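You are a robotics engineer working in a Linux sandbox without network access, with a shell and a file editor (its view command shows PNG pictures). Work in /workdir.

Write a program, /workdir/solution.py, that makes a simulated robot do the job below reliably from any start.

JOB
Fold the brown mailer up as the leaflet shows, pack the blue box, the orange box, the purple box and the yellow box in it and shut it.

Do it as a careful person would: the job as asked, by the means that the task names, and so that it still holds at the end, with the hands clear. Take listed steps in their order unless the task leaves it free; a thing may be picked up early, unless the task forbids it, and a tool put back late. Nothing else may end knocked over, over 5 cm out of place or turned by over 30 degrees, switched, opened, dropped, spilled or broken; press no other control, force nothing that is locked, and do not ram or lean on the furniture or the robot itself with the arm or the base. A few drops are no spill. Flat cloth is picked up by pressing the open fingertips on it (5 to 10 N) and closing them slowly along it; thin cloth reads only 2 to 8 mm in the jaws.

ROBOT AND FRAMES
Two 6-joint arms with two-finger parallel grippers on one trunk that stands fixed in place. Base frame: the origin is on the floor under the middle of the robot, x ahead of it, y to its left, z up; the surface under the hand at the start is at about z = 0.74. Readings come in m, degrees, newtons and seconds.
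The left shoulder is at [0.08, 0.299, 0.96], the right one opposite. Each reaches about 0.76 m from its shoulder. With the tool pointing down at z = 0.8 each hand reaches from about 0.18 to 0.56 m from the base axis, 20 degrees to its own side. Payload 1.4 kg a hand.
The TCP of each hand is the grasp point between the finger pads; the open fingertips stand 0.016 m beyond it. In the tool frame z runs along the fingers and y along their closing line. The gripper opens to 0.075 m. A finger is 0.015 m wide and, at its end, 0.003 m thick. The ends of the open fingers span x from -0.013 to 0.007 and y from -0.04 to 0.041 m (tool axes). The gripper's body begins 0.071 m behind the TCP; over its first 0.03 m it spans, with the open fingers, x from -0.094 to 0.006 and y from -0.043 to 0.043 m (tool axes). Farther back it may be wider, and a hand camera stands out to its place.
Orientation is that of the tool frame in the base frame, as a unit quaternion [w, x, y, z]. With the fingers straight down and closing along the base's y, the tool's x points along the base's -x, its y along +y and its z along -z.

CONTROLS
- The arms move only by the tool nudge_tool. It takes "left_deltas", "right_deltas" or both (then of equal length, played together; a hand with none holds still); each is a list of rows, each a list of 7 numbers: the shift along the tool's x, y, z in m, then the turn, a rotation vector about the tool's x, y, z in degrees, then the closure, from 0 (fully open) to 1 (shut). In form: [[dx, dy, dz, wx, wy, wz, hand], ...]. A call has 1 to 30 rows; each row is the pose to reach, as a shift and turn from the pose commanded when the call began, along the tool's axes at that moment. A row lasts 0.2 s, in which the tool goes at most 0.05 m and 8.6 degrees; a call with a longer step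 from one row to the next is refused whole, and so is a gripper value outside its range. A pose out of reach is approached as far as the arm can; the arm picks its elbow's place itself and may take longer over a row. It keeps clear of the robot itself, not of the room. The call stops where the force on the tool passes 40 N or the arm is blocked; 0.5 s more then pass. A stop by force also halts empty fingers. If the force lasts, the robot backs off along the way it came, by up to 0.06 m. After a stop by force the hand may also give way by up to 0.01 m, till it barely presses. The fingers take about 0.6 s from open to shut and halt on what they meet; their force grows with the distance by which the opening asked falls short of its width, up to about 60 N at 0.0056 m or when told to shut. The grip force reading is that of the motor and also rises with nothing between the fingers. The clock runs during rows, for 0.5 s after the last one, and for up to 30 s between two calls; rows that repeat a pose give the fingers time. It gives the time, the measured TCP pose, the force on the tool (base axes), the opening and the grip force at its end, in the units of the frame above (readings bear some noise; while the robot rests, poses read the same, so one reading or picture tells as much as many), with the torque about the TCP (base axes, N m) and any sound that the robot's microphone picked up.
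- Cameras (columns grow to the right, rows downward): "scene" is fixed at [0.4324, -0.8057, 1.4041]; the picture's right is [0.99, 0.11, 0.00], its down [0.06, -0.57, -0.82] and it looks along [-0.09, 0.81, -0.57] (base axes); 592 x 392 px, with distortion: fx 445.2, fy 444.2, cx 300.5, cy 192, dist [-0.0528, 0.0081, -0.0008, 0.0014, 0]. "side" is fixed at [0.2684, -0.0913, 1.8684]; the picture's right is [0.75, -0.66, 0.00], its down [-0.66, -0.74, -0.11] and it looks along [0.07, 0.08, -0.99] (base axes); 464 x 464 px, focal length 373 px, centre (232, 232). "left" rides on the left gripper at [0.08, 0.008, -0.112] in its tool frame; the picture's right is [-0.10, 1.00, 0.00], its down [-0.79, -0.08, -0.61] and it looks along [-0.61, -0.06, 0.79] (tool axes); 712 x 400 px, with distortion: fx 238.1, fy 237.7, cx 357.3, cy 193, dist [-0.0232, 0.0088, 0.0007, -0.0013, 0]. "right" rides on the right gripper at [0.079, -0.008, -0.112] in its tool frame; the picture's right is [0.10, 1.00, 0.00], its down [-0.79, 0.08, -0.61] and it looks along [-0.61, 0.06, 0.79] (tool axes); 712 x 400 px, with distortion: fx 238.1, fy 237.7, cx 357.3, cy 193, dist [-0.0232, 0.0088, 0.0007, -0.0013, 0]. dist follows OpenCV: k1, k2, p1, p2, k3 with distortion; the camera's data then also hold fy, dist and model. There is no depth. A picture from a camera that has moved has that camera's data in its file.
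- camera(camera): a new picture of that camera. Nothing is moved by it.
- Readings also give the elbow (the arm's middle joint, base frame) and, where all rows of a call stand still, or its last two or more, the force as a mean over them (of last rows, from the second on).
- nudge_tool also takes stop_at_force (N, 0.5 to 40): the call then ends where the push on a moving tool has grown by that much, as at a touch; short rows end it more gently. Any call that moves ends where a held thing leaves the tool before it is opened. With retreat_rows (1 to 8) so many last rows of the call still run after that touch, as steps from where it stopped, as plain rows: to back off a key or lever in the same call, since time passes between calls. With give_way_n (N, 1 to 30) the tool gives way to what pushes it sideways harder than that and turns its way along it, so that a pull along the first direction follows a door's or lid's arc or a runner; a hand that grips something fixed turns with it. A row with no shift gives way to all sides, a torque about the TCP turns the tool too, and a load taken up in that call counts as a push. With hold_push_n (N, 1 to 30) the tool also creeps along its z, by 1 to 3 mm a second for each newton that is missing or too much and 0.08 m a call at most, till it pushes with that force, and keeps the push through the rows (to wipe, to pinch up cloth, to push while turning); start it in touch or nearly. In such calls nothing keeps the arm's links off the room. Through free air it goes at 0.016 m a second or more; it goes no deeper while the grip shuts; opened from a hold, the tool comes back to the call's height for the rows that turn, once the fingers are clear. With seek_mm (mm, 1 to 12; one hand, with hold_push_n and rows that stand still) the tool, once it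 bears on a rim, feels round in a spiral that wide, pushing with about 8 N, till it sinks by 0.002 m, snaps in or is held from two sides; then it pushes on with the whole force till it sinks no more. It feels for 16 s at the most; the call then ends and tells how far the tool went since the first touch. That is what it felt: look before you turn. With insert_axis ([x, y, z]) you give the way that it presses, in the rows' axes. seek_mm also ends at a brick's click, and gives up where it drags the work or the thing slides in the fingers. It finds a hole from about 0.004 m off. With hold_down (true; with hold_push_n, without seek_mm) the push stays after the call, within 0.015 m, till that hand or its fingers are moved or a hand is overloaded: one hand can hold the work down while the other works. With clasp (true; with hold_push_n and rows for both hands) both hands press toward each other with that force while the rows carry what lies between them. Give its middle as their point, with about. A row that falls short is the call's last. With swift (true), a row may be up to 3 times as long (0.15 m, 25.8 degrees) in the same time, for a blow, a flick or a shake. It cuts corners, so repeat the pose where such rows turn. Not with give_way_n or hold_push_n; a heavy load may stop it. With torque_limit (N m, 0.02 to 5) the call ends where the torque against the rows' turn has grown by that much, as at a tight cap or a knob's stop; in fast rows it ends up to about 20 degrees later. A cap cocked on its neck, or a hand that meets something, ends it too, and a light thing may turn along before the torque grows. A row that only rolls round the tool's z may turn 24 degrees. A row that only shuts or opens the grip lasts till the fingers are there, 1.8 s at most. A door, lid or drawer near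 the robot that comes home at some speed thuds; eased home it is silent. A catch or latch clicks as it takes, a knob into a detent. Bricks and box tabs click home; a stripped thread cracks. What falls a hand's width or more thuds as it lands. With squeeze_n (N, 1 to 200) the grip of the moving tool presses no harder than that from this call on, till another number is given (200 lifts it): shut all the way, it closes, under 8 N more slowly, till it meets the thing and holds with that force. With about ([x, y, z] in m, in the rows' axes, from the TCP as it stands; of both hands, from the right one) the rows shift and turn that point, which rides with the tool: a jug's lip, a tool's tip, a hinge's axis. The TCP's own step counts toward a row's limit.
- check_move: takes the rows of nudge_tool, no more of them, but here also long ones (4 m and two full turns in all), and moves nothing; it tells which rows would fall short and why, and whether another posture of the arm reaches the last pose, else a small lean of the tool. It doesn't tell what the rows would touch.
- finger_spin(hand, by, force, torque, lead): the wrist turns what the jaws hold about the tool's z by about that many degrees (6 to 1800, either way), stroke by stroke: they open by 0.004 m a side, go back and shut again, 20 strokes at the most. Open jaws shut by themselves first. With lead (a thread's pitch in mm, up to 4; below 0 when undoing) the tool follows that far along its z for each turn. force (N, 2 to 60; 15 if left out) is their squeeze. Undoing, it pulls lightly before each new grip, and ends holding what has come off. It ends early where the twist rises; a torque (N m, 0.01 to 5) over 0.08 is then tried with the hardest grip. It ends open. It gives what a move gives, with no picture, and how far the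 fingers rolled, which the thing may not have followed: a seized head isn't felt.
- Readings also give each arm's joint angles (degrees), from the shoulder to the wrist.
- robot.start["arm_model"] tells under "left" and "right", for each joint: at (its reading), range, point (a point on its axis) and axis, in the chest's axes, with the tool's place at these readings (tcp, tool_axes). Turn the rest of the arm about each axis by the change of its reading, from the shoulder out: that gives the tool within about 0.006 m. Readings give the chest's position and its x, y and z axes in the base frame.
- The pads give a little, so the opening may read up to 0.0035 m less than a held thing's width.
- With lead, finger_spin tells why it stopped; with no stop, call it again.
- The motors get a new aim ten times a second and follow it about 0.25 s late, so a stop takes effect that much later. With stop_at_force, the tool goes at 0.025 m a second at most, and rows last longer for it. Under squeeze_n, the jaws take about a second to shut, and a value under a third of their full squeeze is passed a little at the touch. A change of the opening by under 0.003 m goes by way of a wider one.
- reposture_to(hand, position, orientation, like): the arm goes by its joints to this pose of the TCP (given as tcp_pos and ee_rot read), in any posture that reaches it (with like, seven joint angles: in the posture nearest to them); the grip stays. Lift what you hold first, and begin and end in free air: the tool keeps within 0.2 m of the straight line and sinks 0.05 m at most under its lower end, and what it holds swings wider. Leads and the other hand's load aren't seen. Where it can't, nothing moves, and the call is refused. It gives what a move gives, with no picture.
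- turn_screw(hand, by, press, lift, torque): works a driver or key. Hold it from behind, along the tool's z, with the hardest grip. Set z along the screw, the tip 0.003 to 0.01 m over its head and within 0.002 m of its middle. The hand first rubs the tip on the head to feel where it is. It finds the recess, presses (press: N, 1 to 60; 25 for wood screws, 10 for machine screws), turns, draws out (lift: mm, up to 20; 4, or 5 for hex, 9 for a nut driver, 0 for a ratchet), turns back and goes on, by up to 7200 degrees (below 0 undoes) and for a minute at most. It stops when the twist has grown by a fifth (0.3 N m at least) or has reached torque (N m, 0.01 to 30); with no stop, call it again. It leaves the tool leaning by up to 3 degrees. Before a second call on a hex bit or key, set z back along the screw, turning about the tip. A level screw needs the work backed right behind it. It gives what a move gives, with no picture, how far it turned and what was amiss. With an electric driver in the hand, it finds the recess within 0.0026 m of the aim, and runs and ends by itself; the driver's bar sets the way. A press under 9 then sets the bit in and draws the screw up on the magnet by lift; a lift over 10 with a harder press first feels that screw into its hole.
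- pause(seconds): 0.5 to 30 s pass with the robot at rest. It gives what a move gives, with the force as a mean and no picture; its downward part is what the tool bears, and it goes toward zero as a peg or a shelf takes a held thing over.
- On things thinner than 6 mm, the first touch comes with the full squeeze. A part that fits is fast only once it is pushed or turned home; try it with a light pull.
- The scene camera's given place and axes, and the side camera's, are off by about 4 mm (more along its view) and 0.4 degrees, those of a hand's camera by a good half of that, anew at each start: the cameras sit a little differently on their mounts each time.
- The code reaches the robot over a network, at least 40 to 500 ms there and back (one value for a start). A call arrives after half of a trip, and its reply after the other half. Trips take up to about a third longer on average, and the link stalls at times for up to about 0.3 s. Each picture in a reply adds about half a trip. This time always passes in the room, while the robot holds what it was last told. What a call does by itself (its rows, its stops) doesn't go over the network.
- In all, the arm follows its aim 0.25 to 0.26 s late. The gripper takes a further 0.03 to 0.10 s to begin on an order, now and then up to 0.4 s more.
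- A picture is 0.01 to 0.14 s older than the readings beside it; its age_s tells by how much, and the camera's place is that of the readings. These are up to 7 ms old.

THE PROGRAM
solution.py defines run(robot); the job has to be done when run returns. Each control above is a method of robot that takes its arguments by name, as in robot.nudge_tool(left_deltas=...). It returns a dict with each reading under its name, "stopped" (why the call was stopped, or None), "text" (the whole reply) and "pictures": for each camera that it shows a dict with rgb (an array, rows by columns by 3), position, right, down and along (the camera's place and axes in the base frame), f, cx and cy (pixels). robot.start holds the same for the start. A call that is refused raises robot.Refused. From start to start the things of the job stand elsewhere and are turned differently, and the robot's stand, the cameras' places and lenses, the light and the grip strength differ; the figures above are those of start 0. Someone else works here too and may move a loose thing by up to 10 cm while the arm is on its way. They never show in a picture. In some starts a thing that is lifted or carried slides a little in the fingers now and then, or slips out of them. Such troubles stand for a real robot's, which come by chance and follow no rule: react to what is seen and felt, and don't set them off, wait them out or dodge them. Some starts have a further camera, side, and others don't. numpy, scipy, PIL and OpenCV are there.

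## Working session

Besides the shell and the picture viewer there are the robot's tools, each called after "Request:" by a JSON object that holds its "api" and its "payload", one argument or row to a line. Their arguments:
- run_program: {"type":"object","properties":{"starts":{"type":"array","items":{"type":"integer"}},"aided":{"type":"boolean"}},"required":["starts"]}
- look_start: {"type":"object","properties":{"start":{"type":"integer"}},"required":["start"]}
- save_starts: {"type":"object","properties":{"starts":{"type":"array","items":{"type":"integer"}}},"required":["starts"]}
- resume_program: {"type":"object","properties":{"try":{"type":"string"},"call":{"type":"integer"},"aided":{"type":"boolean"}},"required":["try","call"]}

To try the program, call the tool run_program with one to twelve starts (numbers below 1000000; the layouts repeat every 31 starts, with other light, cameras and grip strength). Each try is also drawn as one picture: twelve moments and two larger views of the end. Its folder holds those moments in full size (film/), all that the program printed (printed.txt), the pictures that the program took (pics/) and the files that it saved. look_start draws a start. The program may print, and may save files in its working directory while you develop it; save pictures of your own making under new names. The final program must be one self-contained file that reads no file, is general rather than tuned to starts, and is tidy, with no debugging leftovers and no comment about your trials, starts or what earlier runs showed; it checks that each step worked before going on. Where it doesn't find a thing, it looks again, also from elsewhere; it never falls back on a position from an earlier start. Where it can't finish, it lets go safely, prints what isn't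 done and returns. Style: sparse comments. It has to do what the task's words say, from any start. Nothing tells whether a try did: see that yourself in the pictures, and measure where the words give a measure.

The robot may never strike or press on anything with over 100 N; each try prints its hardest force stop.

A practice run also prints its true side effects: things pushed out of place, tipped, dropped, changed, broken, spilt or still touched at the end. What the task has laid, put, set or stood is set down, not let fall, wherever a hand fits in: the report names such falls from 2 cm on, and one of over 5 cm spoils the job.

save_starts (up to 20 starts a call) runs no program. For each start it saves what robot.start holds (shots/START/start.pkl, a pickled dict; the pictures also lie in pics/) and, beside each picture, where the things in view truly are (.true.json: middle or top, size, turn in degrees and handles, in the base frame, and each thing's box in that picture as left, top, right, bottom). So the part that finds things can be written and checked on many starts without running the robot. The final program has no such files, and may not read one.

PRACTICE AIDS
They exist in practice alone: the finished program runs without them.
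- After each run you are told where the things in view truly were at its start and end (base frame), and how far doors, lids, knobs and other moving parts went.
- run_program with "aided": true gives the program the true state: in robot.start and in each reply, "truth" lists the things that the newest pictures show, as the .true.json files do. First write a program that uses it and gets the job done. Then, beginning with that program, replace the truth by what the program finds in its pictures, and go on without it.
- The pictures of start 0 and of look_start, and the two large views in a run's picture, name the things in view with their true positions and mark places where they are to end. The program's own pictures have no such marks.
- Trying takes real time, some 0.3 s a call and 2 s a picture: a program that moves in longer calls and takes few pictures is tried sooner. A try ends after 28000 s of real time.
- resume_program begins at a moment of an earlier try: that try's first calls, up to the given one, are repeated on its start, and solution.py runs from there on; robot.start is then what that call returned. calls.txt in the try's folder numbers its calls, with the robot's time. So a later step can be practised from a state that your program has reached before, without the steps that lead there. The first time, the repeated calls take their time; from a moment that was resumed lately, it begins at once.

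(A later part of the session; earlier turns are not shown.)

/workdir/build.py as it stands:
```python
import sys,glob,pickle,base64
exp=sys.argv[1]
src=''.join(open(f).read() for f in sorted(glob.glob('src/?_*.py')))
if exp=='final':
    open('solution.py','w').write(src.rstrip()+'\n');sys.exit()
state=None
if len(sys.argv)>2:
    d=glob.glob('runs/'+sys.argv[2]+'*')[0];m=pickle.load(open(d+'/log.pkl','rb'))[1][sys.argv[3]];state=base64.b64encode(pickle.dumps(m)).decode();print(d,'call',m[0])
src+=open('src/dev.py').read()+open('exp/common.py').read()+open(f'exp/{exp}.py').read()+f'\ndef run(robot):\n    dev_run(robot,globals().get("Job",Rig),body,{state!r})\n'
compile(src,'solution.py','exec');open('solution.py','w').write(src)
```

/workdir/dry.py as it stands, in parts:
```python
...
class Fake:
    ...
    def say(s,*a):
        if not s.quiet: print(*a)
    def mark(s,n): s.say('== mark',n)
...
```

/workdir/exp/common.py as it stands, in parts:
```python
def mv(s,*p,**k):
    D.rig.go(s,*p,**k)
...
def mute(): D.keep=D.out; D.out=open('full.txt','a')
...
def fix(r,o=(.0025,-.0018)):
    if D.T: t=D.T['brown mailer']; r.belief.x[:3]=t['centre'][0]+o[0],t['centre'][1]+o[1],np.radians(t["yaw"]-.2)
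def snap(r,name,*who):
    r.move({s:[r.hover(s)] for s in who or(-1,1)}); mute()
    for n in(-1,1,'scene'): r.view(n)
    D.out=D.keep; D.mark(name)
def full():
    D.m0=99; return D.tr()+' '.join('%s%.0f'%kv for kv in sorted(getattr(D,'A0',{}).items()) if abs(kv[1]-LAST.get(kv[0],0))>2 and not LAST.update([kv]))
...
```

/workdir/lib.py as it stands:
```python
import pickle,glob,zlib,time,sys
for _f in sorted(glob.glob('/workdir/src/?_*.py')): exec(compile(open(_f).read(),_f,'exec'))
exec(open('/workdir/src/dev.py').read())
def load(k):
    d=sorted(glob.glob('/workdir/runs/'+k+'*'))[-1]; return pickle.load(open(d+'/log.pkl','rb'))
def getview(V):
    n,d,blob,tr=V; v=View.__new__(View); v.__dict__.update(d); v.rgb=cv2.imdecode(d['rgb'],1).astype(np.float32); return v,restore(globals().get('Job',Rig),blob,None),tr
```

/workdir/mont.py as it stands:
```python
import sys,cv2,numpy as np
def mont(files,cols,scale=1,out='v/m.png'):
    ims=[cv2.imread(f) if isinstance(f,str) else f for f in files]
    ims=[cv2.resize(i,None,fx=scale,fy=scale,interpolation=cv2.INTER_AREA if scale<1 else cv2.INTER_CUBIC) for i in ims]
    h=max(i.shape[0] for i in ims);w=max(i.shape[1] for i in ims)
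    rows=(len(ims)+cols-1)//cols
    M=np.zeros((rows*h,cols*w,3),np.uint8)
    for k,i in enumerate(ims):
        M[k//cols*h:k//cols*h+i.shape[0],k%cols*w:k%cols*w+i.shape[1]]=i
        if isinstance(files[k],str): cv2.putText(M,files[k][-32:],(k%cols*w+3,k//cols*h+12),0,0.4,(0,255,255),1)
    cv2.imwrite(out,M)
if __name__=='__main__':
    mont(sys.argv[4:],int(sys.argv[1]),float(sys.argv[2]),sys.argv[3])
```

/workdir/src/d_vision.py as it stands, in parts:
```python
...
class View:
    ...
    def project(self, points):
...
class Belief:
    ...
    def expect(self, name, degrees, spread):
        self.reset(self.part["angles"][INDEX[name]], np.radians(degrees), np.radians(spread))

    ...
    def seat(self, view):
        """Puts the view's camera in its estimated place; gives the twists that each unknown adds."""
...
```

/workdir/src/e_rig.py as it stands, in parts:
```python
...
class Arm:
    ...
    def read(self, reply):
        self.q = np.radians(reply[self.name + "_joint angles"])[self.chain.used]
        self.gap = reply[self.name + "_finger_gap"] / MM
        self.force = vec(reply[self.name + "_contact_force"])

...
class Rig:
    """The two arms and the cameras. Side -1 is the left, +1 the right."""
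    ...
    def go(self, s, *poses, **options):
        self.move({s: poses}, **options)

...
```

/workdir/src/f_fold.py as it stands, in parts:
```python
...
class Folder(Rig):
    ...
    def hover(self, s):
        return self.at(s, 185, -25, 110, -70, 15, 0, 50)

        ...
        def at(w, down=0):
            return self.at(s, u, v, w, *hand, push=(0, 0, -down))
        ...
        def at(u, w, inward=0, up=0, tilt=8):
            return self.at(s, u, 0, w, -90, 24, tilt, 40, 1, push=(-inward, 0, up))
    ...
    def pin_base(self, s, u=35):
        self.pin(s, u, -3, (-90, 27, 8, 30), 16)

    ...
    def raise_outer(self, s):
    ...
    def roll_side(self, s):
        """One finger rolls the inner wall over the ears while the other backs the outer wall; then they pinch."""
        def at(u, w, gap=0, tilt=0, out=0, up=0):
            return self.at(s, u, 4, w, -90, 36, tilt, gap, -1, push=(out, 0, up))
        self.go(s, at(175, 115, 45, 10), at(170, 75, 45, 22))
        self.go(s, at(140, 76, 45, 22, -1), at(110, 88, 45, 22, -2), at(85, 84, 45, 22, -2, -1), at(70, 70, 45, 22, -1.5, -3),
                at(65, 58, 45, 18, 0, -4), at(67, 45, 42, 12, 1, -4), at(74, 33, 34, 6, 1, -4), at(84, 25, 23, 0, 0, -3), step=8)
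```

Request:
{"api": "resume_program", "payload": {
  "try": "064_start16",
  "call": 219,
  "aided": true
}}

```text
start 16: the program ran to its end; ended at 605 s after 11 calls; force stops 0; side effects: none; picture: runs/065_start16/film.png
truly, at the start (base frame, m): brown mailer middle [0.4, -0.049, 0.741], turned -89.0 degrees; blue box middle [0.457, 0.328, 0.757], turned 102.0 degrees; brown mailer inside top [0.404, -0.049, 0.743], turned -89.0 degrees; orange box middle [0.673, 0.11, 0.754], turned -122.0 degrees; purple box middle [0.667, -0.241, 0.754], turned -167.0 degrees; yellow box middle [0.552, -0.227, 0.751], turned 33.0 degrees; brown mailer right front ear middle [0.32, -0.175, 0.741], turned to -0.0 degrees (shut 90.0, open 0.0); brown mailer right outer wall middle [0.402, -0.18, 0.741], turned to 0.0 degrees (shut 90.0, open 0.0); brown mailer right wall top middle [0.403, -0.211, 0.741], turned to 0.0 degrees (shut 90.0, open 0.0); brown mailer front wall middle [0.316, -0.05, 0.741], turned to -0.0 degrees (shut 90.0, open 0.0); brown mailer right inner wall middle [0.403, -0.241, 0.741], turned to 0.0 degrees (shut 90.0, open 0.0); brown mailer right back ear middle [0.485, -0.172, 0.741], turned to 0.0 degrees (shut 90.0, open 0.0); brown mailer back wall middle [0.484, -0.047, 0.741], turned to -0.0 degrees (shut 90.0, open 0.0); brown mailer left front ear middle [0.315, 0.074, 0.741], turned to -0.0 degrees (shut 90.0, open 0.0); brown mailer left outer wall middle [0.398, 0.082, 0.741], turned to -0.0 degrees (shut 90.0, open 0.0); brown mailer right lid wing middle [0.57, -0.158, 0.741], turned to 0.0 degrees (shut 90.0, open 0.0)
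truly, at the end (base frame, m): brown mailer middle [0.406, -0.024, 0.741], turned -93.0 degrees; blue box middle [0.457, 0.328, 0.757], turned 103.0 degrees; brown mailer inside top [0.41, -0.024, 0.743], turned -93.0 degrees; orange box middle [0.679, 0.102, 0.754], turned -107.0 degrees; purple box middle [0.667, -0.241, 0.754], turned -167.0 degrees; yellow box middle [0.552, -0.227, 0.751], turned 33.0 degrees; brown mailer left wall top middle [0.41, 0.076, 0.797], turned to 80.4 degrees (shut 90.0, open 0.0); brown mailer left front ear middle [0.379, 0.077, 0.767], turned to 89.5 degrees (shut 90.0, open 0.0); brown mailer left inner wall middle [0.41, 0.072, 0.771], turned to 98.8 degrees (shut 90.0, open 0.0); brown mailer left outer wall middle [0.41, 0.079, 0.769], turned to 89.6 degrees (shut 90.0, open 0.0); brown mailer left back ear middle [0.441, 0.075, 0.767], turned to 89.5 degrees (shut 90.0, open 0.0); brown mailer left lid wing middle [0.465, 0.086, 0.853], turned to 0.3 degrees (shut 90.0, open 0.0); brown mailer front wall middle [0.35, -0.021, 0.769], turned to 91.1 degrees (shut 90.0, open 0.0); brown mailer lid middle [0.461, -0.026, 0.851], turned to -0.3 degrees (shut 90.0, open 0.0); brown mailer back wall middle [0.462, -0.026, 0.769], turned to 90.9 degrees (shut 90.0, open 0.0); brown mailer tuck flap middle [0.46, -0.026, 0.93], turned to -1.2 degrees (shut 90.0, open 0.0)
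truly, parts that move: brown mailer right front ear turns from 90 (shut) to 0 (open) degrees: -0 at the start, -0 to 91 on the way, 90.9 at the end; brown mailer right outer wall turns from 90 (shut) to 0 (open) degrees: 0 at the start, 0 to 0.1 on the way, 0.1 at the end; brown mailer right wall top turns from 90 (shut) to 0 (open) degrees: 0 at the start, 0 to 55.4 on the way, 55.4 at the end; brown mailer front wall turns from 90 (shut) to 0 (open) degrees: -0 at the start, -0 to 92.4 on the way, 91.1 at the end; brown mailer right inner wall turns from 90 (shut) to 0 (open) degrees: 0 at the start, 0 to 9.3 on the way, 9.3 at the end; brown mailer right back ear turns from 90 (shut) to 0 (open) degrees: 0 at the start, 0 to 82.9 on the way, 82.9 at the end; brown mailer back wall turns from 90 (shut) to 0 (open) degrees: -0 at the start, -0 to 91.1 on the way, 90.9 at the end; brown mailer left front ear turns from 90 (shut) to 0 (open) degrees: -0 at the start, -0 to 89.8 on the way, 89.5 at the end
```

```bash
cd /workdir && ./lg 0 170; python3 - <<'E'
from lib import *
from mont import mont
L=load('0');ims=[]
for i in(0,):
    v,r,tr=getview(L[2][i]);r.belief.seat(v)
    c=v.project(r.at(1,-96,0,3,0).p).astype(int)
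    ims.append(cv2.resize(np.clip(1.8*v.rgb[max(0,c[1]-30):c[1]+40,c[0]-110:c[0]+110,::-1],0,255).astype(np.uint8),(880,280),interpolation=cv2.INTER_CUBIC))
mont(ims,1,1,'v/a.png')
E
```

```text
220 R(38 -13 82.1)e(-2 -3 -3)F(0 -1 -1)g60 M(0 0 1 y0) B91 BL91 F91 lo90 lt73 rbe83 rfe91
     [89.8, 73.2, None, None, None]
222 L(-97 -1 67.8)e(1 -1 0)F(0 1 1)g0 M(2 1 1 y-1) lbe90 lfe90 li106
223 L(-97 0 59.6)e(1 0 2)F(0 1 3)g0 
224 L(-97 -1 59.8)e(1 -1 0)F(0 -1 4)g0 li103 lt76
     [89.7, 75.7, 103.3, 89.5, 89.5]
225 L(-97 0 60.4)e(1 0 0)F(0 2 10)g0 
     [89.7, 76.2, 102.9, 89.5, 89.5]
226 L(-97 0 61.4)e(1 0 1)F(-1 1 16)g0 li99 lt80
     [89.6, 80.3, 98.8, 89.5, 89.5]
227 L(-99 -2 60.0)e(-1 -2 0)F(0 0 24)g0  heard: click, click
     [89.6, 80.4, 98.8, 89.5, 89.5]
228 L(-259 -26 148.4)e(1 -1 -2)F(0 -1 -2)g50 ri9
     [None, 80.4, None, None, None]
229 R(-109 -15 76.0)e(1 0 1)F(4 -3 1)g75 
   pic#0 right 
     [89.6, 80.4, 98.8, 89.5, 89.5]
== mark end 230 real 24
```

View /workdir/v/a.png

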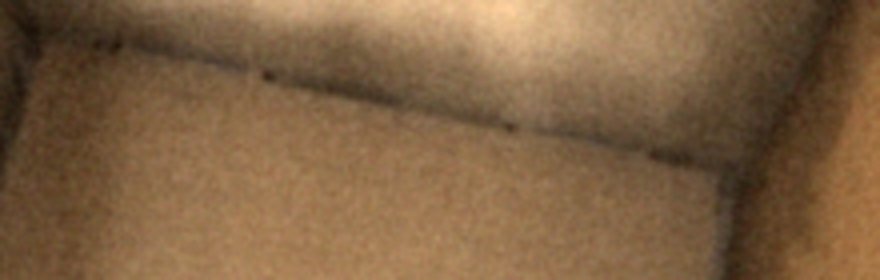

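```bash
cd /workdir && python3 - <<'E'
p='src/f_fold.py';s=open(p).read()
s=s.replace("at(84, 25, 23, 0, 0, -3), step=8)\n",'''at(80, 22, 27, 0, 0, -3), at(80, 10, 27), step=8)
        self.go(s, at(100, 10), wait=5)
        self.go(s, at(85, 12, 30), at(85, 85, 30))

    def press_side(self, s):
        """Presses on the rolled wall; tells how many of its tabs clicked home."""
        def at(w, force=0):
            return self.at(s, 98, 0, w, -25, 25, push=(0, 0, -force))
        self.go(s, at(85), at(68))
        self.go(s, at(58), at(60, 10), step=4)
        self.go(s, at(60, 26), wait=5)
        self.go(s, at(60), at(85))
''')
open(p,'w').write(s)
E
cat > exp/e26.py <<'E'
def body(r):
    fix(r); s=1
    mv(1,r.at(1,20,-10,100,-30,35,0,50),r.hover(1))
    mute(); r.pin_base(-1,40); r.raise_outer(s); D.out=D.keep; D.say(full()); D.mark('outer')
    r.roll_side(s); r.press_side(s)
    for n in('outer','top','inner'):
        for k in(-1,1): r.belief.expect((n,k),90,5)
    snap(r,'rolled',1)
E
python3 dry.py e26 .405 -.023 -93; python3 build.py e26 065 end
```

```text
4 pin:17 LEAD0.90

== mark outer
== mark rolled
19 calls
runs/065_start16 call 230
```

Request:
{"api": "resume_program", "payload": {
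  "try": "065_start16",
  "call": 230,
  "aided": true
}}

```text
start 16: the program ran to its end; ended at 642 s after 14 calls; force stops 1, the hardest at 40 N; side effects: sm box is still touched; sm box right roll is still touched; sm box right inner is still touched; picture: runs/066_start16/film.png
truly, at the start (base frame, m): brown mailer middle [0.4, -0.049, 0.741], turned -89.0 degrees; blue box middle [0.457, 0.328, 0.757], turned 102.0 degrees; brown mailer inside top [0.404, -0.049, 0.743], turned -89.0 degrees; orange box middle [0.673, 0.11, 0.754], turned -122.0 degrees; purple box middle [0.667, -0.241, 0.754], turned -167.0 degrees; yellow box middle [0.552, -0.227, 0.751], turned 33.0 degrees; brown mailer right front ear middle [0.32, -0.175, 0.741], turned to -0.0 degrees (shut 90.0, open 0.0); brown mailer right outer wall middle [0.402, -0.18, 0.741], turned to 0.0 degrees (shut 90.0, open 0.0); brown mailer right wall top middle [0.403, -0.211, 0.741], turned to 0.0 degrees (shut 90.0, open 0.0); brown mailer front wall middle [0.316, -0.05, 0.741], turned to -0.0 degrees (shut 90.0, open 0.0); brown mailer right inner wall middle [0.403, -0.241, 0.741], turned to 0.0 degrees (shut 90.0, open 0.0); brown mailer right back ear middle [0.485, -0.172, 0.741], turned to 0.0 degrees (shut 90.0, open 0.0); brown mailer back wall middle [0.484, -0.047, 0.741], turned to -0.0 degrees (shut 90.0, open 0.0); brown mailer left front ear middle [0.315, 0.074, 0.741], turned to -0.0 degrees (shut 90.0, open 0.0); brown mailer left outer wall middle [0.398, 0.082, 0.741], turned to -0.0 degrees (shut 90.0, open 0.0); brown mailer right lid wing middle [0.57, -0.158, 0.741], turned to 0.0 degrees (shut 90.0, open 0.0)
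truly, at the end (base frame, m): brown mailer middle [0.406, -0.024, 0.741], turned -92.0 degrees; blue box middle [0.457, 0.328, 0.757], turned 103.0 degrees; brown mailer inside top [0.41, -0.024, 0.743], turned -92.0 degrees; orange box middle [0.679, 0.102, 0.754], turned -107.0 degrees; purple box middle [0.667, -0.241, 0.754], turned -167.0 degrees; yellow box middle [0.552, -0.227, 0.751], turned 33.0 degrees; brown mailer right wall top middle [0.401, -0.127, 0.797], turned to 86.1 degrees (shut 90.0, open 0.0); brown mailer right inner wall middle [0.402, -0.097, 0.801], turned to 0.1 degrees (shut 90.0, open 0.0); brown mailer right outer wall middle [0.401, -0.129, 0.769], turned to 85.8 degrees (shut 90.0, open 0.0); brown mailer right back ear middle [0.433, -0.125, 0.768], turned to 89.2 degrees (shut 90.0, open 0.0); brown mailer right lid wing middle [0.458, -0.138, 0.853], turned to 0.2 degrees (shut 90.0, open 0.0); brown mailer front wall middle [0.35, -0.021, 0.769], turned to 91.1 degrees (shut 90.0, open 0.0); brown mailer left inner wall middle [0.41, 0.073, 0.771], turned to 98.8 degrees (shut 90.0, open 0.0); brown mailer left outer wall middle [0.41, 0.08, 0.769], turned to 89.6 degrees (shut 90.0, open 0.0); brown mailer right front ear middle [0.37, -0.122, 0.767], turned to 91.2 degrees (shut 90.0, open 0.0); brown mailer left wall top middle [0.41, 0.076, 0.797], turned to 80.4 degrees (shut 90.0, open 0.0)
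truly, parts that move: brown mailer right front ear turns from 90 (shut) to 0 (open) degrees: -0 at the start, -0 to 91.3 on the way, 91.2 at the end; brown mailer right outer wall turns from 90 (shut) to 0 (open) degrees: 0 at the start, 0 to 90.5 on the way, 85.8 at the end; brown mailer right wall top turns from 90 (shut) to 0 (open) degrees: 0 at the start, 0 to 91.3 on the way, 86.1 at the end; brown mailer front wall turns from 90 (shut) to 0 (open) degrees: -0 at the start, -0 to 91.1 on the way, 91.1 at the end; brown mailer right inner wall turns from 90 (shut) to 0 (open) degrees: 0 at the start, -9.7 to 13.1 on the way, 0.1 at the end; brown mailer right back ear turns from 90 (shut) to 0 (open) degrees: 0 at the start, 0 to 90.3 on the way, 89.2 at the end; brown mailer back wall turns from 90 (shut) to 0 (open) degrees: -0 at the start, -0 to 91.1 on the way, 89.8 at the end; brown mailer left front ear turns from 90 (shut) to 0 (open) degrees: -0 at the start, -0 to 89.5 on the way, 89.5 at the end
```

```bash
cd /workdir && ./lg 0 170; python3 -c "
from lib import *
r=Rig(type('R',(),{'start':pickle.load(open('shots/16/start.pkl','rb'))})); c=r.arm[1].chain; print(np.degrees(c.low),np.degrees(c.high))"
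```

```text
231 R(185 -27 111.0)e(0 -2 1)F(0 0 -1)g50 M(0 0 1 y1) B91 BL91 F91 lt80 rbe83 rfe91 ri9 rt55
M(0 -1 1 y0) B91 BL91 F91 lbe90 lfe90 li99 lo90 lt80 rbe86 rfe91 ro46 rt37
== mark outer 240 real 39
241 R(169 4 73.7)e(-1 0 -1)F(0 0 3)g45 
242 R(78 10 54.8)e(-2 6 39)F(3 -16 30)g27 rbe90 ri9 ro90 rt90
243 R(79 18 54.1)e(-1 14 44)F(4 -15 29)g27 
244 R(104 30 65.1)e(4 26 55)F(0 -1 3)g0 ri0 ro87 stops so far: 1, the hardest at 40 N stopped in row 2 (right hand): the force on the tool passed its limit at 40 N (the r
EXC Failed('stopped in row 2 (right hand): the force on the tool passed its limit at 40 N (the readings are from after the stop); the commanded pose is now the measured o
== mark end 244 real 51
[-148.  -88.    2.  -88.    2. -118.] [173. 118. 175.  88. 178. 118.]
```

```bash
cd /workdir && python3 - <<'E'
p='src/f_fold.py';s=open(p).read()
i=s.index("        self.go(s, at(175, 115");j=s.index("        self.go(s, at(100, 10), wait")
s=s[:i]+'''        self.go(s, at(175, 115, 50, 10), at(170, 75, 50, 22))
        self.go(s, *[at(u, w, 50, 22, out, up) for u, w, out, up in (
            (140, 76, -1, 0), (110, 88, -2, 0), (85, 84, -2, -1), (70, 70, -1.5, -3), (65, 58, 0, -5), (66, 45, 1, -4))],
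            step=8, wait=3)
        self.go(s, at(73, 33, 42, 14, 1, -4), at(79, 22, 32, 3, 0, -3), at(80, 10, 28), step=8)
'''+s[j:]
open(p,'w').write(s)
p='exp/e26.py';s=open(p).read().split('\n');del s[2:4];open(p,'w').write('\n'.join(s))
E
python3 build.py e26 066 outer
```

```text
runs/066_start16 call 240
```

Request:
{"api": "resume_program", "payload": {
  "try": "066_start16",
  "call": 240,
  "aided": true
}}

```text
start 16: the program ran to its end; ended at 661 s after 13 calls; force stops 0; side effects: sm box is still touched; picture: runs/067_start16/film.png
truly, at the start (base frame, m): brown mailer middle [0.4, -0.049, 0.741], turned -89.0 degrees; blue box middle [0.457, 0.328, 0.757], turned 102.0 degrees; brown mailer inside top [0.404, -0.049, 0.743], turned -89.0 degrees; orange box middle [0.673, 0.11, 0.754], turned -122.0 degrees; purple box middle [0.667, -0.241, 0.754], turned -167.0 degrees; yellow box middle [0.552, -0.227, 0.751], turned 33.0 degrees; brown mailer right front ear middle [0.32, -0.175, 0.741], turned to -0.0 degrees (shut 90.0, open 0.0); brown mailer right outer wall middle [0.402, -0.18, 0.741], turned to 0.0 degrees (shut 90.0, open 0.0); brown mailer right wall top middle [0.403, -0.211, 0.741], turned to 0.0 degrees (shut 90.0, open 0.0); brown mailer front wall middle [0.316, -0.05, 0.741], turned to -0.0 degrees (shut 90.0, open 0.0); brown mailer right inner wall middle [0.403, -0.241, 0.741], turned to 0.0 degrees (shut 90.0, open 0.0); brown mailer right back ear middle [0.485, -0.172, 0.741], turned to 0.0 degrees (shut 90.0, open 0.0); brown mailer back wall middle [0.484, -0.047, 0.741], turned to -0.0 degrees (shut 90.0, open 0.0); brown mailer left front ear middle [0.315, 0.074, 0.741], turned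 to -0.0 degrees (shut 90.0, open 0.0); brown mailer left outer wall middle [0.398, 0.082, 0.741], turned to -0.0 degrees (shut 90.0, open 0.0); brown mailer right lid wing middle [0.57, -0.158, 0.741], turned to 0.0 degrees (shut 90.0, open 0.0)
truly, at the end (base frame, m): brown mailer middle [0.405, -0.023, 0.741], turned -93.0 degrees; blue box middle [0.457, 0.328, 0.757], turned 103.0 degrees; brown mailer inside top [0.409, -0.024, 0.743], turned -93.0 degrees; orange box middle [0.679, 0.102, 0.754], turned -107.0 degrees; purple box middle [0.667, -0.241, 0.754], turned -167.0 degrees; yellow box middle [0.552, -0.227, 0.751], turned 33.0 degrees; brown mailer front wall middle [0.349, -0.021, 0.769], turned to 91.1 degrees (shut 90.0, open 0.0); brown mailer left inner wall middle [0.41, 0.073, 0.771], turned to 98.8 degrees (shut 90.0, open 0.0); brown mailer left front ear middle [0.379, 0.078, 0.767], turned to 89.5 degrees (shut 90.0, open 0.0); brown mailer left outer wall middle [0.41, 0.08, 0.769], turned to 89.6 degrees (shut 90.0, open 0.0); brown mailer left wall top middle [0.41, 0.077, 0.797], turned to 80.4 degrees (shut 90.0, open 0.0); brown mailer back wall middle [0.462, -0.026, 0.769], turned to 89.8 degrees (shut 90.0, open 0.0); brown mailer right wall top middle [0.399, -0.164, 0.785], turned to 51.7 degrees (shut 90.0, open 0.0); brown mailer right inner wall middle [0.4, -0.138, 0.799], turned to 58.5 degrees (shut 90.0, open 0.0); brown mailer right lid wing middle [0.457, -0.138, 0.853], turned to 0.2 degrees (shut 90.0, open 0.0); brown mailer lid middle [0.462, -0.026, 0.851], turned to -0.4 degrees (shut 90.0, open 0.0)
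truly, parts that move: brown mailer right front ear turns from 90 (shut) to 0 (open) degrees: -0 at the start, -0 to 90.9 on the way, 89.3 at the end; brown mailer right outer wall turns from 90 (shut) to 0 (open) degrees: 0 at the start, 0 to 90.4 on the way, 47.2 at the end; brown mailer right wall top turns from 90 (shut) to 0 (open) degrees: 0 at the start, 0 to 98.2 on the way, 51.7 at the end; brown mailer front wall turns from 90 (shut) to 0 (open) degrees: -0 at the start, -0 to 91.1 on the way, 91.1 at the end; brown mailer right inner wall turns from 90 (shut) to 0 (open) degrees: 0 at the start, -9.7 to 110.8 on the way, 58.5 at the end; brown mailer right back ear turns from 90 (shut) to 0 (open) degrees: 0 at the start, 0 to 89.6 on the way, 86.1 at the end; brown mailer back wall turns from 90 (shut) to 0 (open) degrees: -0 at the start, -0 to 90.9 on the way, 89.8 at the end; brown mailer left front ear turns from 90 (shut) to 0 (open) degrees: -0 at the start, -0 to 89.5 on the way, 89.5 at the end
```

```bash
cd /workdir && ./lg 0 170
```

```text
241 R(170 3 74.3)e(0 -1 -1)F(-1 0 3)g50 M(0 0 1 y0) B90 F91 lbe90 lfe90 li99 lo90 lt80 ro46 rt37
242 R(70 -3 37.0)e(4 -7 -8)F(-1 2 3)g50 rbe89 rfe90 ri39 ro87 rt89
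243 R(80 1 12.5)e(0 -3 3)F(3 -3 3)g27 ri61 ro89 rt98
244 R(98 2 12.3)e(-2 -2 2)F(-1 -1 2)g9 ri111 rt69
245 R(84 3 83.4)e(-1 -1 -2)F(0 0 -2)g30 BL89 ri58 rt52
246 R(97 1 69.2)e(-1 1 1)F(1 -1 1)g0 rbe86 ro51
247 R(98 -2 57.4)e(0 -2 -3)F(-1 1 8)g0 ri64 ro48 rt57
248 R(100 -4 57.0)e(2 -4 -3)F(-1 1 24)g0 
249 R(99 -2 83.5)e(1 -2 -1)F(-1 1 -2)g0 ri58 rt52
250 R(186 -30 105.4)e(1 -5 -5)F(-1 3 -2)g50 
== mark rolled 253 real 35
== mark end 253 real 35
```

```bash
cd /workdir && python3 - <<'E'
p='src/f_fold.py';s=open(p).read()
i=s.index("at(79, 22, 32, 3, 0, -3)");j=s.index("    def press_side")
s=s[:i]+'''at(82, 28, 28, 0, 0, -3), step=8)
        self.go(s, at(100, 28), wait=4)
        self.go(s, at(100, 28), wait=4, squeeze_n=7)
        for w in (24, 18, 12): self.go(s, at(100, w, 0, 0, 3, -14), step=2, wait=2); D.say('    ',[D.A.get(k) for k in('ro','rt','ri')], D.log[-1][3]['right_finger_force'])
        self.go(s, at(100, 14))
        self.go(s, at(85, 14, 30), at(85, 85, 30), squeeze_n=200)

'''+s[j:]
open(p,'w').write(s)
E
python3 build.py e26 066 outer
```

```text
runs/066_start16 call 240
```

Request:
{"api": "resume_program", "payload": {
  "try": "066_start16",
  "call": 240,
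  "aided": true
}}

```text
start 16: the program ran to its end; ended at 672 s after 18 calls; force stops 0; side effects: sm box is still touched; picture: runs/068_start16/film.png
truly, at the start (base frame, m): brown mailer middle [0.4, -0.049, 0.741], turned -89.0 degrees; blue box middle [0.457, 0.328, 0.757], turned 102.0 degrees; brown mailer inside top [0.404, -0.049, 0.743], turned -89.0 degrees; orange box middle [0.673, 0.11, 0.754], turned -122.0 degrees; purple box middle [0.667, -0.241, 0.754], turned -167.0 degrees; yellow box middle [0.552, -0.227, 0.751], turned 33.0 degrees; brown mailer right front ear middle [0.32, -0.175, 0.741], turned to -0.0 degrees (shut 90.0, open 0.0); brown mailer right outer wall middle [0.402, -0.18, 0.741], turned to 0.0 degrees (shut 90.0, open 0.0); brown mailer right wall top middle [0.403, -0.211, 0.741], turned to 0.0 degrees (shut 90.0, open 0.0); brown mailer front wall middle [0.316, -0.05, 0.741], turned to -0.0 degrees (shut 90.0, open 0.0); brown mailer right inner wall middle [0.403, -0.241, 0.741], turned to 0.0 degrees (shut 90.0, open 0.0); brown mailer right back ear middle [0.485, -0.172, 0.741], turned to 0.0 degrees (shut 90.0, open 0.0); brown mailer back wall middle [0.484, -0.047, 0.741], turned to -0.0 degrees (shut 90.0, open 0.0); brown mailer left front ear middle [0.315, 0.074, 0.741], turned to -0.0 degrees (shut 90.0, open 0.0); brown mailer left outer wall middle [0.398, 0.082, 0.741], turned to -0.0 degrees (shut 90.0, open 0.0); brown mailer right lid wing middle [0.57, -0.158, 0.741], turned to 0.0 degrees (shut 90.0, open 0.0)
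truly, at the end (base frame, m): brown mailer middle [0.405, -0.024, 0.741], turned -93.0 degrees; blue box middle [0.457, 0.328, 0.757], turned 103.0 degrees; brown mailer inside top [0.409, -0.024, 0.743], turned -93.0 degrees; orange box middle [0.679, 0.102, 0.754], turned -107.0 degrees; purple box middle [0.667, -0.241, 0.754], turned -167.0 degrees; yellow box middle [0.552, -0.227, 0.751], turned 33.0 degrees; brown mailer front wall middle [0.35, -0.021, 0.769], turned to 91.1 degrees (shut 90.0, open 0.0); brown mailer left inner wall middle [0.41, 0.073, 0.771], turned to 98.8 degrees (shut 90.0, open 0.0); brown mailer left front ear middle [0.379, 0.078, 0.767], turned to 89.5 degrees (shut 90.0, open 0.0); brown mailer left outer wall middle [0.41, 0.08, 0.769], turned to 89.6 degrees (shut 90.0, open 0.0); brown mailer left wall top middle [0.41, 0.076, 0.797], turned to 80.4 degrees (shut 90.0, open 0.0); brown mailer back wall middle [0.462, -0.026, 0.769], turned to 89.8 degrees (shut 90.0, open 0.0); brown mailer right wall top middle [0.401, -0.124, 0.797], turned to 82.3 degrees (shut 90.0, open 0.0); brown mailer right lid wing middle [0.458, -0.138, 0.853], turned to 0.2 degrees (shut 90.0, open 0.0); brown mailer lid middle [0.463, -0.026, 0.851], turned to -0.4 degrees (shut 90.0, open 0.0); brown mailer right front ear middle [0.37, -0.122, 0.767], turned to 89.5 degrees (shut 90.0, open 0.0)
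truly, parts that move: brown mailer right front ear turns from 90 (shut) to 0 (open) degrees: -0 at the start, -0 to 90.1 on the way, 89.5 at the end; brown mailer right outer wall turns from 90 (shut) to 0 (open) degrees: 0 at the start, 0 to 90 on the way, 89.5 at the end; brown mailer right wall top turns from 90 (shut) to 0 (open) degrees: 0 at the start, 0 to 98.2 on the way, 82.3 at the end; brown mailer front wall turns from 90 (shut) to 0 (open) degrees: -0 at the start, -0 to 91.1 on the way, 91.1 at the end; brown mailer right inner wall turns from 90 (shut) to 0 (open) degrees: 0 at the start, 0 to 110.9 on the way, 96.8 at the end; brown mailer right back ear turns from 90 (shut) to 0 (open) degrees: 0 at the start, 0 to 89.6 on the way, 89.5 at the end; brown mailer back wall turns from 90 (shut) to 0 (open) degrees: -0 at the start, -0 to 89.8 on the way, 89.8 at the end; brown mailer left front ear turns from 90 (shut) to 0 (open) degrees: -0 at the start, -0 to 89.5 on the way, 89.5 at the end
```

```bash
cd /workdir && ./lg 0 170
```

```text
241 R(170 3 74.3)e(0 -1 -1)F(-1 0 3)g50 M(0 0 1 y0) B90 BL89 F91 lfe90 li99 lo90 lt80 ro46 rt37
242 R(70 -1 37.9)e(4 -5 -7)F(-2 1 3)g50 rbe89 rfe90 ri41 ro86 rt87
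243 R(80 -2 23.5)e(-2 -6 -5)F(2 0 0)g28 ri55 ro89 rt98
244 R(99 -1 25.2)e(-1 -5 -3)F(-2 1 -1)g8 ri111 rt69
245 R(98 -1 25.2)e(-2 -5 -3)F(-2 1 -1)g9 
246 R(96 -4 14.5)e(-4 -8 -9)F(-4 0 7)g10 ri98 rt82 heard: click, click
     [89.6, 82.2, 98.2] 5.6
247 R(97 -6 7.1)e(-3 -10 -11)F(-4 1 8)g10 
     [89.6, 82.6, 97.8] 5.3
248 R(97 -6 5.8)e(-3 -10 -6)F(-3 1 13)g10 
     [89.6, 82.7, 97.7] 4.9
249 R(96 -6 5.3)e(-4 -10 -9)F(-2 1 -3)g10 
250 R(84 4 84.9)e(-1 0 0)F(-1 1 -3)g30 
251 R(96 1 69.9)e(-2 1 2)F(0 1 3)g0 
252 R(97 -1 59.4)e(-1 -1 -1)F(-1 0 8)g0 
253 R(98 -4 57.0)e(0 -4 -3)F(-1 1 24)g0 
254 R(99 -1 84.7)e(1 -1 0)F(0 0 -2)g0 
255 R(185 -26 108.9)e(0 -1 -1)F(-1 -1 0)g50 
== mark rolled 258 real 72
== mark end 258 real 72
```

```bash
cd /workdir && ls && wc -l src/*.py exp/common.py && cat src/a_head.py src/e_rig.py
```

```text
blk.py
build.py
dry.py
ev.py
exp
fit0.py
fit1.py
fit2.py
fit3.py
fit4.py
fm
full.txt
geo.py
lg
lib.py
mont.py
pics
rect.py
runs
sh.py
shots
solution.py
src
start0
t1.py
t_loc.py
t_top.py
v
   53 src/a_head.py
   61 src/b_chain.py
   49 src/base0.py
  104 src/c_model.py
  214 src/d_vision.py
   83 src/dev.py
  193 src/e_rig.py
  201 src/f_fold.py
   29 src/kin0.py
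    4 src/z_job.py
   31 exp/common.py
 1022 total
"""Folds a roll-end mailer from its flat blank, packs four boxes in it and shuts it."""
import re

import cv2
import numpy as np
from scipy.spatial.transform import Rotation

TABLE = 0.74
X, Y, Z = np.eye(3)
MM = 0.001


class Failed(Exception):
    pass


def vec(*v):
    return np.array(v if len(v) > 1 else v[0], float)


def unit(v):
    v = np.asarray(v, float)
    return v / (np.linalg.norm(v, axis=-1, keepdims=True) + 1e-12)


def cross(a, b):
    return a[..., [1, 2, 0]] * b[..., [2, 0, 1]] - a[..., [2, 0, 1]] * b[..., [1, 2, 0]]


def expm(w):
    return cv2.Rodrigues(np.asarray(w, float))[0]


def logm(R):
    return Rotation.from_matrix(R).as_rotvec()


def turn(axis, degrees):
    return expm(np.radians(degrees) * axis)


def sin(degrees):
    return np.sin(np.radians(degrees))


def cos(degrees):
    return np.cos(np.radians(degrees))


def wrap(degrees, period=360):
    return (degrees + period / 2) % period - period / 2


# ---------------------------------------------------------------- moving

OPEN = 75.0
SIDE_NAME = {-1: "left", 1: "right"}


class Pose:
    """Place of the fingertips' middle, the tool's axes, the opening in mm and the push that the tool exerts."""

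    def __init__(self, p, R, gap=0.0, push=np.zeros(6)):
        self.p, self.R, self.gap, self.push = p, R, gap, push

    def toward(self, other, share):
        return Pose(self.p + share * (other.p - self.p), self.R @ expm(share * logm(self.R.T @ other.R)),
                    self.gap + share * (other.gap - self.gap), self.push + share * (other.push - self.push))

    def shifted(self, by):
        return Pose(self.p + by, self.R, self.gap)

    def turned(self, point, axis, degrees):
        R = turn(axis, degrees)
        return Pose(point + R @ (self.p - point), R @ self.R, self.gap)

    def opened(self, gap):
        return Pose(self.p, self.R, gap)


def attitude(camera, lean=0.0, tilt=0.0):
    """Fingers down, the camera at a bearing; the hand leans toward it and tilts to the left of it."""
    return turn(Z, camera) @ turn(X, -tilt) @ turn(Y, lean) @ np.diag([1.0, -1, -1])


class Arm:
    def __init__(self, name, belief, reply):
        self.name, self.belief, self.chain = name, belief, belief.chains[name]
        self.read(reply)
        self.adopt()

    def read(self, reply):
        self.q = np.radians(reply[self.name + "_joint angles"])[self.chain.used]
        self.gap = reply[self.name + "_finger_gap"] / MM
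        self.force = vec(reply[self.name + "_contact_force"])

    def adopt(self):
        """Takes the present pose as the commanded one."""
        self.aim, self.sent, self.way = self.q, self.q, np.zeros(6)
        self.goal = self.pose()

    def slack(self):
        return np.clip((self.sent - self.q) / DRAG * 1.5, -1, 1)

    def pose(self):
        lag = self.sent - self.q
        flex = SAG * STIFFNESS * (lag - np.clip(lag, -DRAG, DRAG))
        q = self.q + self.belief.joint_error(self.name, self.q) - PLAY * self.slack() - flex
        return Pose(*self.chain.fk(q)[:2], self.gap)

    def solve(self, pose, seed):
        error = self.belief.joint_error(self.name, seed)
        low, high = self.chain.low + np.radians([2, 2, 28, 2, 2, 2]), self.chain.high - np.radians([2, 2, 6, 2, 2, 2])
        q, miss = self.chain.ik(pose.p, pose.R, seed + error, low + error, high + error)
        return q - error, miss

    def compliance(self):
        p, _, axes, points = self.chain.fk(self.aim)
        J = cross(axes, p - points)
        return J.T * (1 / STIFFNESS + SAG) @ J

    def lead(self, push):
        """Joint offsets that make the push, short of the lag at which the arm counts as blocked."""
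        if not push.any():
            return 0
        lag = np.linalg.norm(self.compliance() @ push[:3]) / MM
        return self.chain.yielding(self.aim, push) / max(1, lag / (42 + 3.2 * np.linalg.norm(push[:3])))

    def rows_between(self, a, b, step, swing):
        give = self.compliance() @ (b.push - a.push)[:3]
        return (max(np.linalg.norm(b.p - a.p) / MM / step, np.degrees(np.linalg.norm(logm(a.R.T @ b.R))) / swing)
                + np.linalg.norm(give) / 0.012)

    def rows(self, poses):
        """Rows for nudge_tool that lead each joint by as much as friction and push hold it back."""
        p0, R0 = p, R = self.chain.fk(self.sent)[:2]
        rows, self.miss = [], 0
        for pose in poses:
            q, miss = self.solve(pose, self.aim)
            self.miss = max(self.miss, miss)
            self.way = np.clip(self.way + (q - self.aim) / np.radians(0.2), -1, 1)
            self.aim, self.goal = q, pose
            wanted = q + (DRAG + PLAY) * self.way + self.lead(pose.push)
            p1, R1 = self.chain.fk(wanted)[:2]
            length = max(np.linalg.norm(p1 - p) / 0.046, np.linalg.norm(logm(R.T @ R1)) / 0.145, 1)
            self.sent = self.sent + (wanted - self.sent) / length
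            p, R = self.chain.fk(self.sent)[:2]
            row = np.r_[R0.T @ (p - R @ TIP - p0 + R0 @ TIP), np.degrees(logm(R0.T @ R)),
                        np.clip(1 - pose.gap / OPEN, 0, 1)]
            rows.append([float(value) for value in row])
        return rows


class Rig:
    """The two arms and the cameras. Side -1 is the left, +1 the right."""

    def __init__(self, robot):
        self.robot = robot
        start = robot.start
        self.belief = Belief({hand: Chain(start["arm_model"][hand], vec(start["chest position"]),
                                          start["chest axes"]) for hand in HANDS})
        self.arm = {s: Arm(name, self.belief, start) for s, name in SIDE_NAME.items()}
        self.fixed = [name for name in ("scene", "side") if name in start["pictures"]]
        self.heard = ""

    def view(self, name, picture=None):
        name = SIDE_NAME.get(name, name)
        picture = picture or self.robot.camera(camera=name)["pictures"][name]
        for arm in self.arm.values():
            if arm.name == name:
                return View(name, picture, arm.q, arm.slack())
        return View(name, picture)

    def look(self, *names):
        return sum(self.belief.absorb(self.view(name)) for name in names)

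    def plan(self, ways, step, swing):
        paths = {s: [self.arm[s].goal] for s in ways}
        for i in range(max(map(len, ways.values()))):
            legs = {s: (paths[s][-1], way[min(i, len(way) - 1)]) for s, way in ways.items()}
            count = int(max(self.arm[s].rows_between(*legs[s], step, swing) for s in legs)) + 1
            for s, (a, b) in legs.items():
                paths[s] += [a.toward(b, (k + 1) / count) for k in range(count)]
        return {s: path[1:] for s, path in paths.items()}

    def move(self, ways, step=30.0, swing=6.0, wait=0, **options):
        """Leads the hands together through their poses, by up to step mm and swing degrees a row."""
        paths = {s: path + path[-1:] * wait for s, path in self.plan(ways, step, swing).items()}
        slips = 0
        while any(paths.values()):
            rows = {SIDE_NAME[s] + "_deltas": self.arm[s].rows(path[:30]) for s, path in paths.items()}
            reply = self.robot.nudge_tool(**rows, **options)
            self.heard += reply["text"]
            for arm in self.arm.values():
                arm.read(reply)
            if not (reply["stopped"] or "as far as the arm can" in reply["text"]):
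                paths = {s: path[30:] for s, path in paths.items()}
                continue
            slip = re.search(r"stopped in row (\d+).*left the tool", reply["text"])
            row = int(slip[1]) - 1 if slip else 0
            rest = {s: paths[s][row:] if s in paths else [arm.goal] for s, arm in self.arm.items()}
            for arm in self.arm.values():
                arm.adopt()
            slips += 1
            if not slip or slips > 4:
                raise Failed(reply["stopped"] or "a pose was out of reach")
            paths = self.plan(rest, step, swing)

    def go(self, s, *poses, **options):
        self.move({s: poses}, **options)

    def trace(self, s, poses, limit, step=10.0):
        """Follows poses under load, adding to each push what the lag at the last one showed missing."""
        arm, extra = self.arm[s], np.zeros(6)
        for pose in poses:
            self.go(s, Pose(pose.p, pose.R, pose.gap, pose.push + extra), step=step)
            extra[:3] += 0.7 * np.linalg.solve(arm.compliance() + 0.002 * np.eye(3), pose.p - arm.pose().p)
            extra *= min(1, limit / (np.linalg.norm(extra) + 1e-9))

    def both(self, way, **options):
        self.move({s: way(s) for s in self.arm}, **options)

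    def at(self, s, u, v, w, camera, lean=0.0, tilt=0.0, gap=0.0, finger=0, push=(0, 0, 0)):
        """A pose in the mailer's frame (mm, degrees), written for the right side and mirrored by s.

        With finger 1 the point is the tip of the finger that a positive tilt lowers, with -1 the other's."""
        x, y, yaw = self.belief["pose"]
        frame = expm(Z * yaw)
        R = frame @ attitude(90 + s * (camera - 90), lean, s * tilt)
        lever, force = -R[:, 1] * s * finger * gap / 2 * MM, frame @ (vec(push) * [s, 1, 1])
        return Pose(vec(x, y, TABLE) + frame @ vec(s * u, v, w) * MM - lever, R, gap,
                    np.r_[force, cross(lever, force)])

    def crease(self, name):
        shape, i = self.belief.shape(), INDEX[name]
        return shape.place(i, PIVOT[i]), shape.direct(i, AXIS[i])

    def local(self, p):
        x, y, yaw = self.belief["pose"]
        return expm(Z * yaw).T @ (p - vec(x, y, TABLE)) / MM

    def fingertip(self, s, finger=1):
        pose = self.arm[s].pose()
        return self.local(pose.p - s * finger * pose.R[:, 1] * pose.gap / 2 * MM) * [s, 1, 1]
```

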